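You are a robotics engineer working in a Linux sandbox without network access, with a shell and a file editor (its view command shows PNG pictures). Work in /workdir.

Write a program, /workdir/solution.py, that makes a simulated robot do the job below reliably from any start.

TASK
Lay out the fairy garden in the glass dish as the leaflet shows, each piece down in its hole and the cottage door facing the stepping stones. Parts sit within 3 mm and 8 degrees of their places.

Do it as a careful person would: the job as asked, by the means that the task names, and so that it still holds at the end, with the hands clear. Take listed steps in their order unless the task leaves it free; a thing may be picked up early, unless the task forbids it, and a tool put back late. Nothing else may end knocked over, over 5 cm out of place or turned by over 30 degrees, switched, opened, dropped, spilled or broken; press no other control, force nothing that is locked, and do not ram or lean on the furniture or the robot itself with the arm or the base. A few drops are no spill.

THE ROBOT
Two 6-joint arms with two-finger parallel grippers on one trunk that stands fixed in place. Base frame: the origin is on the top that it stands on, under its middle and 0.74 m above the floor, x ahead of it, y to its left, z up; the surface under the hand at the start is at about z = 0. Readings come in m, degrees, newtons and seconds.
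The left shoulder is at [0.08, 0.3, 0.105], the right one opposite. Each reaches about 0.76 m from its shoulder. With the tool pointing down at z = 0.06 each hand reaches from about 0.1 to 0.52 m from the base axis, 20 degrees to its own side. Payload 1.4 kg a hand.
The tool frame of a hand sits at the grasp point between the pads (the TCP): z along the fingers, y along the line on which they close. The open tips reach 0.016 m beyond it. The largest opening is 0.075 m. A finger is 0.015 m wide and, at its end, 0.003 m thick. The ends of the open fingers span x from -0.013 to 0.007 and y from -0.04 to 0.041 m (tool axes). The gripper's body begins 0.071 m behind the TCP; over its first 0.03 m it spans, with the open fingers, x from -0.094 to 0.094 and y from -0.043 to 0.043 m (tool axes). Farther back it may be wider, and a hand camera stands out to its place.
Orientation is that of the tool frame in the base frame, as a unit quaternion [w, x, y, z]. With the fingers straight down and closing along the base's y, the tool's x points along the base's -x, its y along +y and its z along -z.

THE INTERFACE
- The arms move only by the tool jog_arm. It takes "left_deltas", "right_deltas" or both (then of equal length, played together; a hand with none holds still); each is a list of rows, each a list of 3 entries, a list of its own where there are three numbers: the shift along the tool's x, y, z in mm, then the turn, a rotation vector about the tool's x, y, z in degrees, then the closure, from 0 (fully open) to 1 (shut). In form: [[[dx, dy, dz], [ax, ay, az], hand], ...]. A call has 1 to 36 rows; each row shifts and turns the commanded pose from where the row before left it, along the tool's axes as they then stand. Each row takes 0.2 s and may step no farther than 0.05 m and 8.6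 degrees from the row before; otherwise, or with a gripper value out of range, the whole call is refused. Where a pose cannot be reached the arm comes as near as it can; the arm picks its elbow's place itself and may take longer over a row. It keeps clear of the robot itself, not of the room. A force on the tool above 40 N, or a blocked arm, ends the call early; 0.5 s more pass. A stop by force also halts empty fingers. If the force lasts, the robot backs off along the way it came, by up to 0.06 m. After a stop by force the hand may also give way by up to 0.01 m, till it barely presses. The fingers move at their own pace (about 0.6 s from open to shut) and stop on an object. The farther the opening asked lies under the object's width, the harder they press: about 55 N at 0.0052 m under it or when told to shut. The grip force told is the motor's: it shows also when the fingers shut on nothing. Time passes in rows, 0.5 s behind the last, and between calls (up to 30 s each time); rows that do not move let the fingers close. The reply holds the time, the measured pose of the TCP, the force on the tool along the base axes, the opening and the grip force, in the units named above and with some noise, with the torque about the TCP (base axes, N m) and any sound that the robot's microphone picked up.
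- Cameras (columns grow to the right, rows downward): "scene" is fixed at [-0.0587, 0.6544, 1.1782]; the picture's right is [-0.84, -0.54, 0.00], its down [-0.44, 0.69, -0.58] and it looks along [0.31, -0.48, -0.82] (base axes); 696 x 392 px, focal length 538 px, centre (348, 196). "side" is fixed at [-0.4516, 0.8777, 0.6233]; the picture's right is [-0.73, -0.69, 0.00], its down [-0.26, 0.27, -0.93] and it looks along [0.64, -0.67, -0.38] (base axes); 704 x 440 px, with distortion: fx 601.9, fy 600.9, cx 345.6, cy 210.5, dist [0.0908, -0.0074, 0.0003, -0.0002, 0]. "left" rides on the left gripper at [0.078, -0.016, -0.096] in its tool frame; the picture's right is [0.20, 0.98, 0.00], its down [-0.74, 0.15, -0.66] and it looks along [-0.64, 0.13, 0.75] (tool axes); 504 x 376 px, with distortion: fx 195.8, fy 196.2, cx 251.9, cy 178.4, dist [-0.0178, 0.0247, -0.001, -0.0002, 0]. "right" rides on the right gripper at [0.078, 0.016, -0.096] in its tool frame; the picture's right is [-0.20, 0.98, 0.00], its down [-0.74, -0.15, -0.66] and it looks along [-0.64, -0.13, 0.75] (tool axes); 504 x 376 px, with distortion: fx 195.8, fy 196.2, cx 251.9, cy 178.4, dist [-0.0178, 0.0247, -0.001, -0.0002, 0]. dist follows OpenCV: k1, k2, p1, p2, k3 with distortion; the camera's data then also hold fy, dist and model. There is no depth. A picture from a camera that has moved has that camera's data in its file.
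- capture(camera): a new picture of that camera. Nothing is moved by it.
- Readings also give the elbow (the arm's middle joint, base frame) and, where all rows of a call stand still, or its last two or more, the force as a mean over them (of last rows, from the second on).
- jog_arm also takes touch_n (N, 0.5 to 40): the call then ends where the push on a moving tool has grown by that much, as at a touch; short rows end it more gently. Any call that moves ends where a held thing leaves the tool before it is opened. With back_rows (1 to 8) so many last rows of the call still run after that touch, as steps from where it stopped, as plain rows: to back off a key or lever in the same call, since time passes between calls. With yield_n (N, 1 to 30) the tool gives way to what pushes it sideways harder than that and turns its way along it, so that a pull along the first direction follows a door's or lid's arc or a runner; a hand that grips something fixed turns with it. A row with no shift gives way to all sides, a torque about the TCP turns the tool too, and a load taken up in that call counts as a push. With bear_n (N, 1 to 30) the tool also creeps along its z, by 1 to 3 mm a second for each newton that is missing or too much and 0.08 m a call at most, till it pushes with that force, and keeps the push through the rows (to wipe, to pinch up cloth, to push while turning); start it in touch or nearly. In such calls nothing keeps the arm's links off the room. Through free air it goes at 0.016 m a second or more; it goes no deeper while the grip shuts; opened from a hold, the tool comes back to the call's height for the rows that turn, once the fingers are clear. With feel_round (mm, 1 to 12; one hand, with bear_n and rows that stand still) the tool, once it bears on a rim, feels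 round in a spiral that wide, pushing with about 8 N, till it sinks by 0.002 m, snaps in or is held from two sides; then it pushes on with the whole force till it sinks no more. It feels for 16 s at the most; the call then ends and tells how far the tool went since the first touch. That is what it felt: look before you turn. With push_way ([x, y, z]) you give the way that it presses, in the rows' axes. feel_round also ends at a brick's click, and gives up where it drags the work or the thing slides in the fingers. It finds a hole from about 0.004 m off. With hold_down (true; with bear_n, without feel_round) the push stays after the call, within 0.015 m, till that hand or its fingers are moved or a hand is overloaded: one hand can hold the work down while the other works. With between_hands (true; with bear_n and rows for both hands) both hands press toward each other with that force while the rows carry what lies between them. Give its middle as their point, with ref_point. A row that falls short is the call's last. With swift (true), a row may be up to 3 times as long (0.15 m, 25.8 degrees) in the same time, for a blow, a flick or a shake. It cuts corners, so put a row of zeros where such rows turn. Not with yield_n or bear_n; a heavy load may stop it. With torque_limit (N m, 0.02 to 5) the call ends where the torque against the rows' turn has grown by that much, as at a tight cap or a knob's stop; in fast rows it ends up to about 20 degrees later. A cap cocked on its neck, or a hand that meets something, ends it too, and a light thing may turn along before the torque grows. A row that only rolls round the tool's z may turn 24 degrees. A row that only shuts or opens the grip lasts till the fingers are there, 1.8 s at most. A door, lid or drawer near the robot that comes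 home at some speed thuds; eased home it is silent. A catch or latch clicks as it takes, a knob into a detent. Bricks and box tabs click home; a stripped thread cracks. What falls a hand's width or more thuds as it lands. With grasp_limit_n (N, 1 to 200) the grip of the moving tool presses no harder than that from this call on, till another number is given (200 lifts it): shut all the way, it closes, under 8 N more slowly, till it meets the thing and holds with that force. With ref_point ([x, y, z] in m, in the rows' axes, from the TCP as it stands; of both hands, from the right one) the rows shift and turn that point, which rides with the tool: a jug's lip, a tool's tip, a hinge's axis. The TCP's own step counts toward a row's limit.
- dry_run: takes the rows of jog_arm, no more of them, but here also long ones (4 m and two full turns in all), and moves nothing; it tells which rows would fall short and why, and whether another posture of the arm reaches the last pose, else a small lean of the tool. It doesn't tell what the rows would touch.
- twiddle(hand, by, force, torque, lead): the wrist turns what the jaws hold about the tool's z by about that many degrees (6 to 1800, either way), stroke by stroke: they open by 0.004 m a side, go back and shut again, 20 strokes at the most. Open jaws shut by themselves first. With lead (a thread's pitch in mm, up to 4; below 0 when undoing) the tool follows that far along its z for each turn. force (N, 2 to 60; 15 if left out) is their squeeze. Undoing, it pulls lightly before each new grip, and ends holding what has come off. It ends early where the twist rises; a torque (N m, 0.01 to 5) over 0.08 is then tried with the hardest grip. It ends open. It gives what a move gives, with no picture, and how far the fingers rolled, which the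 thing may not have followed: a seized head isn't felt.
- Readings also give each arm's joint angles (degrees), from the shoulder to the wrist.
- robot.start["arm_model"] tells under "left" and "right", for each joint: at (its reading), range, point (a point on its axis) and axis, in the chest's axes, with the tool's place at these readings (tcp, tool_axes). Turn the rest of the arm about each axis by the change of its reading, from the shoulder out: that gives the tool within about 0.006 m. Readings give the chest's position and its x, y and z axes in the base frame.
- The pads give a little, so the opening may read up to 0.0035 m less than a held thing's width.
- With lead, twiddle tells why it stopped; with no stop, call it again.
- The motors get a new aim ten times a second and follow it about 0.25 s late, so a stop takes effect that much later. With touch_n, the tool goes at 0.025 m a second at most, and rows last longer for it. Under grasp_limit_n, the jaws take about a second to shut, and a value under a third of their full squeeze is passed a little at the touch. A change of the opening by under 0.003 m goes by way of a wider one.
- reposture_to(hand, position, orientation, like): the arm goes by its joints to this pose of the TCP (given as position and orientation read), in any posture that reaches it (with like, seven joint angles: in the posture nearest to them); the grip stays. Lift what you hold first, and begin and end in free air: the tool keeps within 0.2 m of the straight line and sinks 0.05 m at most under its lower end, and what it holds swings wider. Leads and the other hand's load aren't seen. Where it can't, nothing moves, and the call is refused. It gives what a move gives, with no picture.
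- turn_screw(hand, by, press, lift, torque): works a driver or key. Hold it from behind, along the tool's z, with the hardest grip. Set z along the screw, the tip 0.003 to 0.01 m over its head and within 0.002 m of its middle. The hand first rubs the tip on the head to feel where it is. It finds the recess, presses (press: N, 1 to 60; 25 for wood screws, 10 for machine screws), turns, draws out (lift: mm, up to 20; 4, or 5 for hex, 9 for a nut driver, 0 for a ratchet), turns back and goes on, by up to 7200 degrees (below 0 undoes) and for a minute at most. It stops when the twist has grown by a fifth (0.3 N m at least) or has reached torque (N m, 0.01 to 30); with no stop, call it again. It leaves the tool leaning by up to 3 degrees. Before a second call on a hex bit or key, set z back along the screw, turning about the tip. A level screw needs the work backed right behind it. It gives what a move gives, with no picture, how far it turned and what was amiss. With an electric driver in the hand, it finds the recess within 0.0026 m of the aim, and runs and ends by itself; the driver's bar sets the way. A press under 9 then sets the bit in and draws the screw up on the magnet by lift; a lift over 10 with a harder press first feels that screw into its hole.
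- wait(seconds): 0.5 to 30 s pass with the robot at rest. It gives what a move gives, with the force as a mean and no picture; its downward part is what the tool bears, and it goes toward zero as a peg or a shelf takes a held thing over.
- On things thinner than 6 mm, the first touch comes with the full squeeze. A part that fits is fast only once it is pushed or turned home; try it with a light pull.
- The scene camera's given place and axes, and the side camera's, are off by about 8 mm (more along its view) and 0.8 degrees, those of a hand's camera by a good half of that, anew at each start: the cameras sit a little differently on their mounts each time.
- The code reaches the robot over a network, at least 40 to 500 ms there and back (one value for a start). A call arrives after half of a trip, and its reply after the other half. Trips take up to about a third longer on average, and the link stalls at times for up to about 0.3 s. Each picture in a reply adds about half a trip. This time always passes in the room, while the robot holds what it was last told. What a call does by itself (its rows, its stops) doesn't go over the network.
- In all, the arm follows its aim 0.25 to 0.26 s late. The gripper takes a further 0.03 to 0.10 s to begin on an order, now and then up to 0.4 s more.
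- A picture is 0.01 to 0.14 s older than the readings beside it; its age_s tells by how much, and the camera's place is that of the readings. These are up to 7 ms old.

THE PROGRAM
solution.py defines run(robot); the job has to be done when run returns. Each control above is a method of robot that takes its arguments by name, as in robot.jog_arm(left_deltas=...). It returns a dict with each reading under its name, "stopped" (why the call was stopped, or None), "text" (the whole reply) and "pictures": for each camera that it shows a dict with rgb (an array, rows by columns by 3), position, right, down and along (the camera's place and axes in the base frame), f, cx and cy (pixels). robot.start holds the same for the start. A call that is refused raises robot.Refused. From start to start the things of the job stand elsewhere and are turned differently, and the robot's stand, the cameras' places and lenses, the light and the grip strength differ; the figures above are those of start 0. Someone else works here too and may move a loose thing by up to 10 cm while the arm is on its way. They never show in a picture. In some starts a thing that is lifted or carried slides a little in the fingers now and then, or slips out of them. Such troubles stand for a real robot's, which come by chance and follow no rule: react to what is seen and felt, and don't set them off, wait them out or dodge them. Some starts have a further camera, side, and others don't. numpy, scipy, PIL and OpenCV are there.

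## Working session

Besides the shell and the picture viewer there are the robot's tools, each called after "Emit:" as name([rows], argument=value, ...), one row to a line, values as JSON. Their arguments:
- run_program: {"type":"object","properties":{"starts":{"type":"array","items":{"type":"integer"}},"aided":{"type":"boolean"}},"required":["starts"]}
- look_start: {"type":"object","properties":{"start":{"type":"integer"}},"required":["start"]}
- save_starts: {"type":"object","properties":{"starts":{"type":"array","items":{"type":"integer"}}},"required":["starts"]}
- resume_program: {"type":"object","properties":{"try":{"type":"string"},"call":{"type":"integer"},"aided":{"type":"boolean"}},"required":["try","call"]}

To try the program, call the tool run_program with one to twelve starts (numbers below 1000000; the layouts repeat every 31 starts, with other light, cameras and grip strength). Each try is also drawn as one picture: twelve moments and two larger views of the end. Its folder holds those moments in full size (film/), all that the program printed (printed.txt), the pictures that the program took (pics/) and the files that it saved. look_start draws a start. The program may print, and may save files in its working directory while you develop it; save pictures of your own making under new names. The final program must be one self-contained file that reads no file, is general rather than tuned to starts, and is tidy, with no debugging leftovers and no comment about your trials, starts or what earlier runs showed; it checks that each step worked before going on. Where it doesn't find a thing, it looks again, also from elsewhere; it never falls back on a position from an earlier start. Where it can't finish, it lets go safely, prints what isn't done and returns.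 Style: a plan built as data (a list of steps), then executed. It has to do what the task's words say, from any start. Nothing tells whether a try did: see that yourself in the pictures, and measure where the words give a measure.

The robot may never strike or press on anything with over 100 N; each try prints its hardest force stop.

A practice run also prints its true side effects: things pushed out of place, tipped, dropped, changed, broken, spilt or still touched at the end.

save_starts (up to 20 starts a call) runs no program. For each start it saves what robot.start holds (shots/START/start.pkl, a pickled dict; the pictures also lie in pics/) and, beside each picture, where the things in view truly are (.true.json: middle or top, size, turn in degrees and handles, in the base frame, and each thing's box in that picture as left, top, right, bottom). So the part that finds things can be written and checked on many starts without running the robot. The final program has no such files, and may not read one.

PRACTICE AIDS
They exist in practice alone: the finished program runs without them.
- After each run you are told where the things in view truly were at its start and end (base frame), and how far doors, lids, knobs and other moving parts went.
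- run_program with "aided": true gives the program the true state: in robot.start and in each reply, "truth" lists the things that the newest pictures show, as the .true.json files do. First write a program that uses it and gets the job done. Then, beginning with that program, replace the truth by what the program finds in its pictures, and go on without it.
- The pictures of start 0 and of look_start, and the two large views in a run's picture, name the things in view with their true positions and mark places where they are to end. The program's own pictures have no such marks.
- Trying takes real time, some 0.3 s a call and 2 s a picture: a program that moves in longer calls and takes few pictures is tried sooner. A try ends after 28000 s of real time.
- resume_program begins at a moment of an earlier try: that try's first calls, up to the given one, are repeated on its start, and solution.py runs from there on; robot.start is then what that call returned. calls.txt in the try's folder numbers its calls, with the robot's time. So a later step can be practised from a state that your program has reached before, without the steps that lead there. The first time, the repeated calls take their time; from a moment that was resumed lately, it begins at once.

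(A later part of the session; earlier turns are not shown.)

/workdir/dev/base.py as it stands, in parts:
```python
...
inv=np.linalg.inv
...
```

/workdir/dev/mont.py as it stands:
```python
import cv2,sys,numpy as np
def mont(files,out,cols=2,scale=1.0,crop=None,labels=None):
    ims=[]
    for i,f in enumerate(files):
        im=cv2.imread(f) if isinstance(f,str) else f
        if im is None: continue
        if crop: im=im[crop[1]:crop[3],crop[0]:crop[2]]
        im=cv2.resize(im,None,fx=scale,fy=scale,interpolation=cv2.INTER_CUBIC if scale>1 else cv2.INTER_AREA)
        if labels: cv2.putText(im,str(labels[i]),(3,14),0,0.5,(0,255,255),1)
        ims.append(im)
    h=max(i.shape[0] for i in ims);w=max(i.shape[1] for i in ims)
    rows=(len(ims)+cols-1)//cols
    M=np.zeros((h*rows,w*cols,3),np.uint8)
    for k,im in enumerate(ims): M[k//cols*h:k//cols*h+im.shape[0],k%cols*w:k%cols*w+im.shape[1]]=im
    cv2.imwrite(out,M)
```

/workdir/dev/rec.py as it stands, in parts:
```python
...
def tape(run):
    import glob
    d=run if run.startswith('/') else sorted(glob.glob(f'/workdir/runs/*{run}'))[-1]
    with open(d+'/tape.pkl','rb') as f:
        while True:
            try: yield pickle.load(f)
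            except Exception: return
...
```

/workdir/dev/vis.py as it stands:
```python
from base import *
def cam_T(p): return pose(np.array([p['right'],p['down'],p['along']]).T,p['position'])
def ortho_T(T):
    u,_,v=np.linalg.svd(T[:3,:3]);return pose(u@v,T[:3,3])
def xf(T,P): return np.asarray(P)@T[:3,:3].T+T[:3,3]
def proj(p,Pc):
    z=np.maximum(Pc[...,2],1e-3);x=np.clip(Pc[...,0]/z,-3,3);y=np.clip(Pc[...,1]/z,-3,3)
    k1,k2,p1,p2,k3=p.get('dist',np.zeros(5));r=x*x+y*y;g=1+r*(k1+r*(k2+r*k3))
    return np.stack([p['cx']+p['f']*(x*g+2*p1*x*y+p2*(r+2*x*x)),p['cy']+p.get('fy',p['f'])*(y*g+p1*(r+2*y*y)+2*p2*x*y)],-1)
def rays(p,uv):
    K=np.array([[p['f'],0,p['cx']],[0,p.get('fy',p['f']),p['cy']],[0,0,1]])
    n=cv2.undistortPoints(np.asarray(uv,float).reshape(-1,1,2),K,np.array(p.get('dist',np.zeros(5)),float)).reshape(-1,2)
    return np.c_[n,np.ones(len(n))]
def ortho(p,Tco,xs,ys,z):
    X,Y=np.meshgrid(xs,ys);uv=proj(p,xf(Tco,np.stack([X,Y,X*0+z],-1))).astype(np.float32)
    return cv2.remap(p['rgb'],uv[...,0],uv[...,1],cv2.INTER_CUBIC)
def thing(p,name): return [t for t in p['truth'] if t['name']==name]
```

Emit:
run_program(starts=[1,23,30,15,21,19], aided=true)

```text
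start 1: the program ran to its end; ended at 68 s after 45 calls; force stops 0; side effects: none; picture: runs/010_start1/film.png
truly, at the start (base frame, m): planting dish middle [0.131, 0.536, 0.028], turned 171.0 degrees; stepping stone middle [0.299, 0.845, 0.008], turned 161.0 degrees; stepping stone middle [0.244, 0.795, 0.008], turned 65.0 degrees; toy pond middle [0.341, 0.72, 0.008], turned 174.0 degrees; moss plug middle [0.365, 0.879, 0.018], turned 84.0 degrees; toy cottage middle [0.275, 0.382, 0.021], turned 149.0 degrees; button fern middle [0.333, 0.644, 0.041], turned 117.0 degrees; button fern middle [0.198, 0.702, 0.041], turned -78.0 degrees; red toadstool middle [0.124, 0.193, 0.023], turned -50.0 degrees; red toadstool middle [0.373, 0.134, 0.023], turned -71.0 degrees; yellow toadstool middle [0.219, 0.15, 0.021], turned 5.0 degrees; picket fence middle [0.245, 0.089, 0.03], turned -17.0 degrees; picket fence middle [0.235, 0.056, 0.03], turned -17.0 degrees; cottage roof middle [0.34, 0.298, 0.021], turned -173.0 degrees; chimney pot middle [0.161, -0.027, 0.01], turned 26.0 degrees; glass tube middle [0.345, -0.223, 0.066], turned -90.0 degrees
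truly, at the end (base frame, m): planting dish middle [0.131, 0.536, 0.028], turned 171.0 degrees; stepping stone middle [0.299, 0.845, 0.008], turned 161.0 degrees; stepping stone middle [0.244, 0.795, 0.008], turned 65.0 degrees; toy pond middle [0.341, 0.72, 0.008], turned 174.0 degrees; moss plug middle [0.365, 0.879, 0.018], turned 84.0 degrees; toy cottage middle [0.275, 0.382, 0.021], turned 149.0 degrees; button fern middle [0.333, 0.644, 0.041], turned 117.0 degrees; button fern middle [0.198, 0.702, 0.041], turned -78.0 degrees; red toadstool middle [0.124, 0.193, 0.023], turned -50.0 degrees; red toadstool middle [0.373, 0.134, 0.023], turned -71.0 degrees; yellow toadstool middle [0.219, 0.15, 0.021], turned 5.0 degrees; picket fence middle [0.245, 0.089, 0.03], turned -17.0 degrees; picket fence middle [0.235, 0.056, 0.03], turned -17.0 degrees; cottage roof middle [0.34, 0.298, 0.021], turned -173.0 degrees; chimney pot middle [0.161, -0.027, 0.01], turned 26.0 degrees; glass tube middle [0.345, -0.223, 0.066], turned -90.0 degrees

start 23: the program ran to its end; ended at 61 s after 45 calls; force stops 0; side effects: none; picture: runs/010_start23/film.png
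truly, at the start (base frame, m): planting dish middle [0.289, 0.431, 0.028], turned 10.0 degrees; stepping stone middle [0.358, 0.626, 0.008], turned 85.0 degrees; stepping stone middle [0.173, 0.701, 0.008], turned -51.0 degrees; toy pond middle [0.302, 0.723, 0.008], turned 128.0 degrees; moss plug middle [0.058, 0.617, 0.018], turned -32.0 degrees; toy cottage middle [0.198, -0.024, 0.021], turned 42.0 degrees; button fern middle [0.26, 0.614, 0.041], turned -110.0 degrees; button fern middle [0.55, 0.672, 0.041], turned -58.0 degrees; red toadstool middle [0.395, 0.269, 0.023], turned 60.0 degrees; red toadstool middle [0.148, 0.225, 0.023], turned 113.0 degrees; yellow toadstool middle [0.412, 0.068, 0.023], turned -139.0 degrees; picket fence middle [0.324, 0.075, 0.03], turned 4.0 degrees; picket fence middle [0.327, 0.04, 0.03], turned 4.0 degrees; cottage roof middle [0.187, 0.08, 0.021], turned -166.0 degrees; chimney pot middle [0.4, -0.006, 0.01], turned -173.0 degrees; oak upright middle [0.265, -0.255, 0.064], turned -90.0 degrees
truly, at the end (base frame, m): planting dish middle [0.289, 0.431, 0.028], turned 10.0 degrees; stepping stone middle [0.358, 0.626, 0.008], turned 85.0 degrees; stepping stone middle [0.173, 0.701, 0.008], turned -51.0 degrees; toy pond middle [0.302, 0.723, 0.008], turned 128.0 degrees; moss plug middle [0.058, 0.617, 0.018], turned -32.0 degrees; toy cottage middle [0.198, -0.024, 0.021], turned 42.0 degrees; button fern middle [0.26, 0.614, 0.041], turned -110.0 degrees; button fern middle [0.55, 0.672, 0.041], turned -58.0 degrees; red toadstool middle [0.395, 0.269, 0.023], turned 60.0 degrees; red toadstool middle [0.148, 0.225, 0.023], turned 113.0 degrees; yellow toadstool middle [0.412, 0.068, 0.023], turned -139.0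 degrees; picket fence middle [0.324, 0.075, 0.03], turned 4.0 degrees; picket fence middle [0.327, 0.04, 0.03], turned 4.0 degrees; cottage roof middle [0.187, 0.08, 0.021], turned -166.0 degrees; chimney pot middle [0.4, -0.006, 0.01], turned -173.0 degrees; oak upright middle [0.265, -0.255, 0.064], turned -90.0 degrees

start 30: the program ran to its end; ended at 51 s after 45 calls; force stops 0; side effects: none; picture: runs/010_start30/film.png
truly, at the start (base frame, m): planting dish middle [0.34, -0.016, 0.028], turned -85.0 degrees; stepping stone middle [0.43, 0.16, 0.008], turned -147.0 degrees; stepping stone middle [0.173, 0.027, 0.008], turned 121.0 degrees; toy pond middle [0.406, 0.381, 0.008], turned 173.0 degrees; moss plug middle [0.428, 0.278, 0.018], turned 57.0 degrees; toy cottage middle [0.594, -0.376, 0.021], turned -173.0 degrees; button fern middle [0.118, 0.173, 0.041], turned 17.0 degrees; button fern middle [0.16, 0.345, 0.041], turned 45.0 degrees; red toadstool middle [0.22, -0.385, 0.023], turned -127.0 degrees; red toadstool middle [0.354, -0.183, 0.01], turned 131.0 degrees; yellow toadstool middle [0.554, -0.279, 0.023], turned -98.0 degrees; picket fence middle [0.42, -0.325, 0.03], turned 2.0 degrees; picket fence middle [0.421, -0.36, 0.03], turned 2.0 degrees; cottage roof middle [0.185, -0.07, 0.021], turned 138.0 degrees; chimney pot middle [0.229, -0.234, 0.01], turned 140.0 degrees; ornament holder middle [0.419, -0.275, 0.01], turned -88.0 degrees
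truly, at the end (base frame, m): planting dish middle [0.34, -0.016, 0.028], turned -85.0 degrees; stepping stone middle [0.43, 0.16, 0.008], turned -147.0 degrees; stepping stone middle [0.173, 0.027, 0.008], turned 121.0 degrees; toy pond middle [0.406, 0.381, 0.008], turned 173.0 degrees; moss plug middle [0.428, 0.278, 0.018], turned 57.0 degrees; toy cottage middle [0.594, -0.376, 0.021], turned -173.0 degrees; button fern middle [0.118, 0.173, 0.041], turned 17.0 degrees; button fern middle [0.16, 0.345, 0.041], turned 45.0 degrees; red toadstool middle [0.22, -0.385, 0.023], turned -127.0 degrees; red toadstool middle [0.354, -0.183, 0.01], turned 131.0 degrees; yellow toadstool middle [0.554, -0.279, 0.023], turned -98.0 degrees; picket fence middle [0.42, -0.325, 0.03], turned 2.0 degrees; picket fence middle [0.421, -0.36, 0.03], turned 2.0 degrees; cottage roof middle [0.185, -0.07, 0.021], turned 138.0 degrees; chimney pot middle [0.229, -0.234, 0.01], turned 140.0 degrees; glass tube middle [0.395, -0.497, 0.066], turned -90.0 degrees

start 15: the program ran to its end; ended at 63 s after 45 calls; force stops 0; side effects: none; picture: runs/010_start15/film.png
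truly, at the start (base frame, m): planting dish middle [0.327, -0.032, 0.028], turned -14.0 degrees; stepping stone middle [0.416, 0.265, 0.008], turned -146.0 degrees; stepping stone middle [0.234, 0.125, 0.008], turned -82.0 degrees; toy pond middle [0.123, 0.112, 0.008], turned 63.0 degrees; moss plug middle [0.376, 0.138, 0.018], turned 88.0 degrees; toy cottage middle [0.329, -0.285, 0.021], turned -1.0 degrees; button fern middle [0.235, 0.332, 0.041], turned -163.0 degrees; button fern middle [0.344, 0.359, 0.041], turned -105.0 degrees; red toadstool middle [0.16, -0.302, 0.023], turned -87.0 degrees; red toadstool middle [0.229, -0.329, 0.023], turned -102.0 degrees; yellow toadstool middle [0.297, -0.388, 0.023], turned 140.0 degrees; picket fence middle [0.412, -0.323, 0.03], turned 3.0 degrees; picket fence middle [0.414, -0.358, 0.03], turned 3.0 degrees; cottage roof middle [0.556, -0.284, 0.021], turned 36.0 degrees; chimney pot middle [0.318, -0.198, 0.01], turned 148.0 degrees; ornament holder middle [0.41, -0.273, 0.01], turned -87.0 degrees
truly, at the end (base frame, m): planting dish middle [0.327, -0.032, 0.028], turned -14.0 degrees; stepping stone middle [0.416, 0.265, 0.008], turned -146.0 degrees; stepping stone middle [0.234, 0.125, 0.008], turned -82.0 degrees; toy pond middle [0.123, 0.112, 0.008], turned 63.0 degrees; moss plug middle [0.376, 0.138, 0.018], turned 88.0 degrees; toy cottage middle [0.329, -0.285, 0.021], turned -1.0 degrees; button fern middle [0.235, 0.332, 0.041], turned -163.0 degrees; button fern middle [0.344, 0.359, 0.041], turned -105.0 degrees; red toadstool middle [0.16, -0.302, 0.023], turned -87.0 degrees; red toadstool middle [0.229, -0.329, 0.023], turned -102.0 degrees; yellow toadstool middle [0.297, -0.388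, 0.023], turned 140.0 degrees; picket fence middle [0.412, -0.323, 0.03], turned 3.0 degrees; picket fence middle [0.414, -0.358, 0.03], turned 3.0 degrees; cottage roof middle [0.556, -0.284, 0.021], turned 36.0 degrees; chimney pot middle [0.318, -0.198, 0.01], turned 148.0 degrees; glass tube middle [0.395, -0.497, 0.066], turned -90.0 degrees

start 21: the program ran to its end; ended at 53 s after 45 calls; force stops 0; side effects: none; picture: runs/010_start21/film.png
truly, at the start (base frame, m): planting dish middle [0.255, 0.1, 0.028], turned -90.0 degrees; stepping stone middle [0.082, 0.071, 0.008], turned 101.0 degrees; stepping stone middle [0.305, 0.281, 0.008], turned -57.0 degrees; toy pond middle [0.311, 0.41, 0.008], turned -140.0 degrees; moss plug middle [0.19, 0.304, 0.018], turned -144.0 degrees; toy cottage middle [0.247, -0.351, 0.021], turned 110.0 degrees; button fern middle [0.381, 0.299, 0.041], turned 72.0 degrees; button fern middle [0.409, 0.411, 0.041], turned 14.0 degrees; red toadstool middle [0.248, -0.237, 0.023], turned 64.0 degrees; red toadstool middle [0.072, -0.083, 0.023], turned 137.0 degrees; yellow toadstool middle [0.499, -0.25, 0.023], turned -23.0 degrees; picket fence middle [0.345, -0.217, 0.03], turned -10.0 degrees; picket fence middle [0.339, -0.251, 0.03], turned -10.0 degrees; cottage roof middle [0.24, -0.109, 0.021], turned -74.0 degrees; chimney pot middle [0.118, -0.002, 0.01], turned 177.0 degrees; glass tube middle [0.345, -0.397, 0.066], turned -90.0 degrees
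truly, at the end (base frame, m): planting dish middle [0.255, 0.1, 0.028], turned -90.0 degrees; stepping stone middle [0.082, 0.071, 0.008], turned 101.0 degrees; stepping stone middle [0.305, 0.281, 0.008], turned -57.0 degrees; toy pond middle [0.311, 0.41, 0.008], turned -140.0 degrees; moss plug middle [0.19, 0.304, 0.018], turned -144.0 degrees; toy cottage middle [0.247, -0.351, 0.021], turned 110.0 degrees; button fern middle [0.381, 0.299, 0.041], turned 72.0 degrees; button fern middle [0.409, 0.411, 0.041], turned 14.0 degrees; red toadstool middle [0.248, -0.237, 0.023], turned 64.0 degrees; red toadstool middle [0.072, -0.083, 0.023], turned 137.0 degrees; yellow toadstool middle [0.499, -0.25, 0.023], turned -23.0 degrees; picket fence middle [0.345, -0.217, 0.03], turned -10.0 degrees; picket fence middle [0.339, -0.251, 0.03], turned -10.0 degrees; cottage roof middle [0.24, -0.109, 0.021], turned -74.0 degrees; chimney pot middle [0.118, -0.002, 0.01], turned 177.0 degrees; glass tube middle [0.345, -0.397, 0.066], turned -90.0 degrees

start 19: the program ran to its end; ended at 64 s after 45 calls; force stops 0; side effects: none; picture: runs/010_start19/film.png
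truly, at the start (base frame, m): planting dish middle [0.317, 0.218, 0.028], turned -85.0 degrees; stepping stone middle [0.354, 0.413, 0.008], turned 176.0 degrees; stepping stone middle [0.121, 0.143, 0.008], turned 11.0 degrees; toy pond middle [0.355, 0.515, 0.008], turned 149.0 degrees; moss plug middle [0.166, 0.375, 0.018], turned 61.0 degrees; toy cottage middle [0.206, 0.031, 0.021], turned 138.0 degrees; button fern middle [0.505, 0.53, 0.041], turned -33.0 degrees; button fern middle [0.179, 0.543, 0.041], turned -42.0 degrees; red toadstool middle [0.548, -0.044, 0.023], turned -169.0 degrees; red toadstool middle [0.354, 0.037, 0.023], turned -148.0 degrees; yellow toadstool middle [0.225, -0.054, 0.023], turned -74.0 degrees; picket fence middle [0.421, -0.164, 0.03], turned 1.0 degrees; picket fence middle [0.422, -0.199, 0.03], turned 1.0 degrees; cottage roof middle [0.081, -0.072, 0.021], turned -51.0 degrees; chimney pot middle [0.14, 0.061, 0.01], turned 4.0 degrees; glass tube middle [0.395, -0.297, 0.066], turned -90.0 degrees
truly, at the end (base frame, m): planting dish middle [0.317, 0.218, 0.028], turned -85.0 degrees; stepping stone middle [0.354, 0.413, 0.008], turned 176.0 degrees; stepping stone middle [0.121, 0.143, 0.008], turned 11.0 degrees; toy pond middle [0.355, 0.515, 0.008], turned 149.0 degrees; moss plug middle [0.166, 0.375, 0.018], turned 61.0 degrees; toy cottage middle [0.206, 0.031, 0.021], turned 138.0 degrees; button fern middle [0.505, 0.53, 0.041], turned -33.0 degrees; button fern middle [0.179, 0.543, 0.041], turned -42.0 degrees; red toadstool middle [0.548, -0.044, 0.023], turned -169.0 degrees; red toadstool middle [0.354, 0.037, 0.023], turned -148.0 degrees; yellow toadstool middle [0.225, -0.054, 0.023], turned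 -74.0 degrees; picket fence middle [0.421, -0.164, 0.03], turned 1.0 degrees; picket fence middle [0.422, -0.199, 0.03], turned 1.0 degrees; cottage roof middle [0.081, -0.072, 0.021], turned -51.0 degrees; chimney pot middle [0.14, 0.061, 0.01], turned 4.0 degrees; oak upright middle [0.265, -0.385, 0.064], turned -90.0 degrees
```

```bash
cd /workdir; python -c "
import sys;sys.path.insert(0,'dev')
from mont import *
from rec import *
P=[p for n,k,r in tape('010_start23') if n=='capture' for p in r['pictures'].values()]
mont([p['rgb'][::-1,::-1,::-1].copy() for p in P[1:]],'tmp/a.png',5,.7,labels=range(1,21))
print(set(t['name'] for n,k,r in tape('010_start23') for t in r.get('truth',[])))
print(set(str((t['name'],t['centre'],t['size'],t['yaw'])) for s in (23,30,15) for n,k,r in tape('010_start%d'%s) for t in r.get('truth',[]) if 'leaf' in t['name'] or (s==23 and t['centre'][1]<-.1)))
"; cat runs/010*/out.txt
```

```text
{'planting dish', 'ornament holder', 'toy pond', 'stepping stone', 'button fern', 'cottage roof', 'toy cottage', 'yellow toadstool', 'chimney pot', 'oak upright', 'glass tube', 'picket fence', 'stand base', 'pothos cutting', 'red toadstool', 'moss plug'}
{"('stand base', [0.285, -0.47, 0.012], [0.28, 0.09, 0.024], -90.0)", "('oak upright', [0.265, -0.185, 0.064], [0.016, 0.042, 0.103], -90.0)", "('oak upright', [0.265, -0.255, 0.064], [0.016, 0.042, 0.103], -90.0)", "('glass tube', [0.395, -0.273, 0.066], [0.024, 0.024, 0.115], -90.0)", "('pothos cutting', [0.385, -0.667, 0.071], [0.033, 0.031, 0.126], -90.0)"}
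```

View /workdir/tmp/a.png

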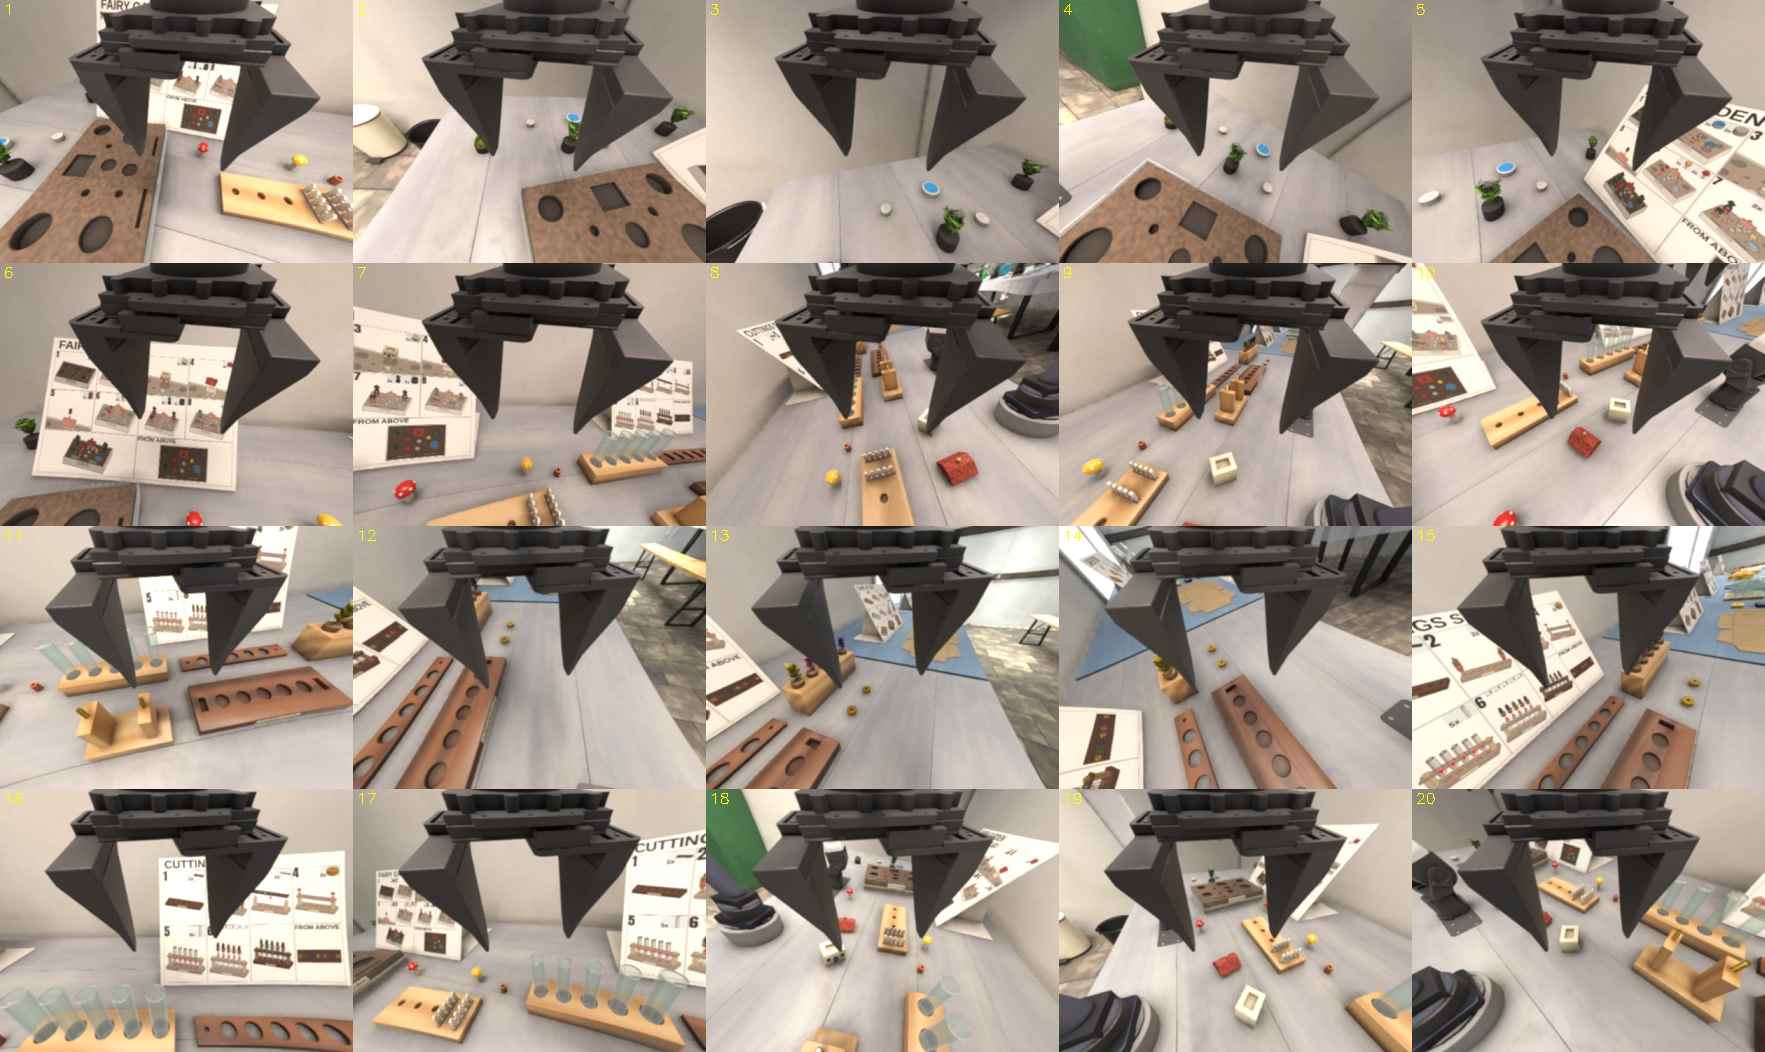

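```bash
cd /workdir; python -c "
import sys;sys.path.insert(0,'dev')
from mont import *
from vis import *
L=[p for p in pickle.load(open('runs/004_start33/log.pkl','rb')) if p['tag']=='jaw']
print([(p['side'],p['w']) for p in L])
ims=[]
for p in (L[4],L[2]):
    im=cv2.resize((255*(p['rgb'][125:325,50:420,::-1]/255.)**.6).astype(np.uint8),None,fx=4,fy=4,interpolation=cv2.INTER_CUBIC)
    M=inv(cam_T(p))@p['T']
    for s in(-1,1):
        for z in (16,0,-20,-40,-60):
            for x in (7,-13,-33,-53,-73):
                u=(proj(p,xf(M,np.array([x/1000,s*p['w']/2,z/1000])))-[50,125]+.5)*4
                cv2.circle(im,tuple(u.astype(int)),2,(0,0,255) if s>0 else (255,0,0),-1)
    ims.append(im)
mont(ims,'tmp/a.png',1,1)
"
```

```text
[('left', 0.06), ('left', 0.0399), ('left', 0.0201), ('left', 0.0), ('left', 0.075), ('right', 0.06), ('right', 0.0399), ('right', 0.0201), ('right', 0.0), ('right', 0.075)]
```

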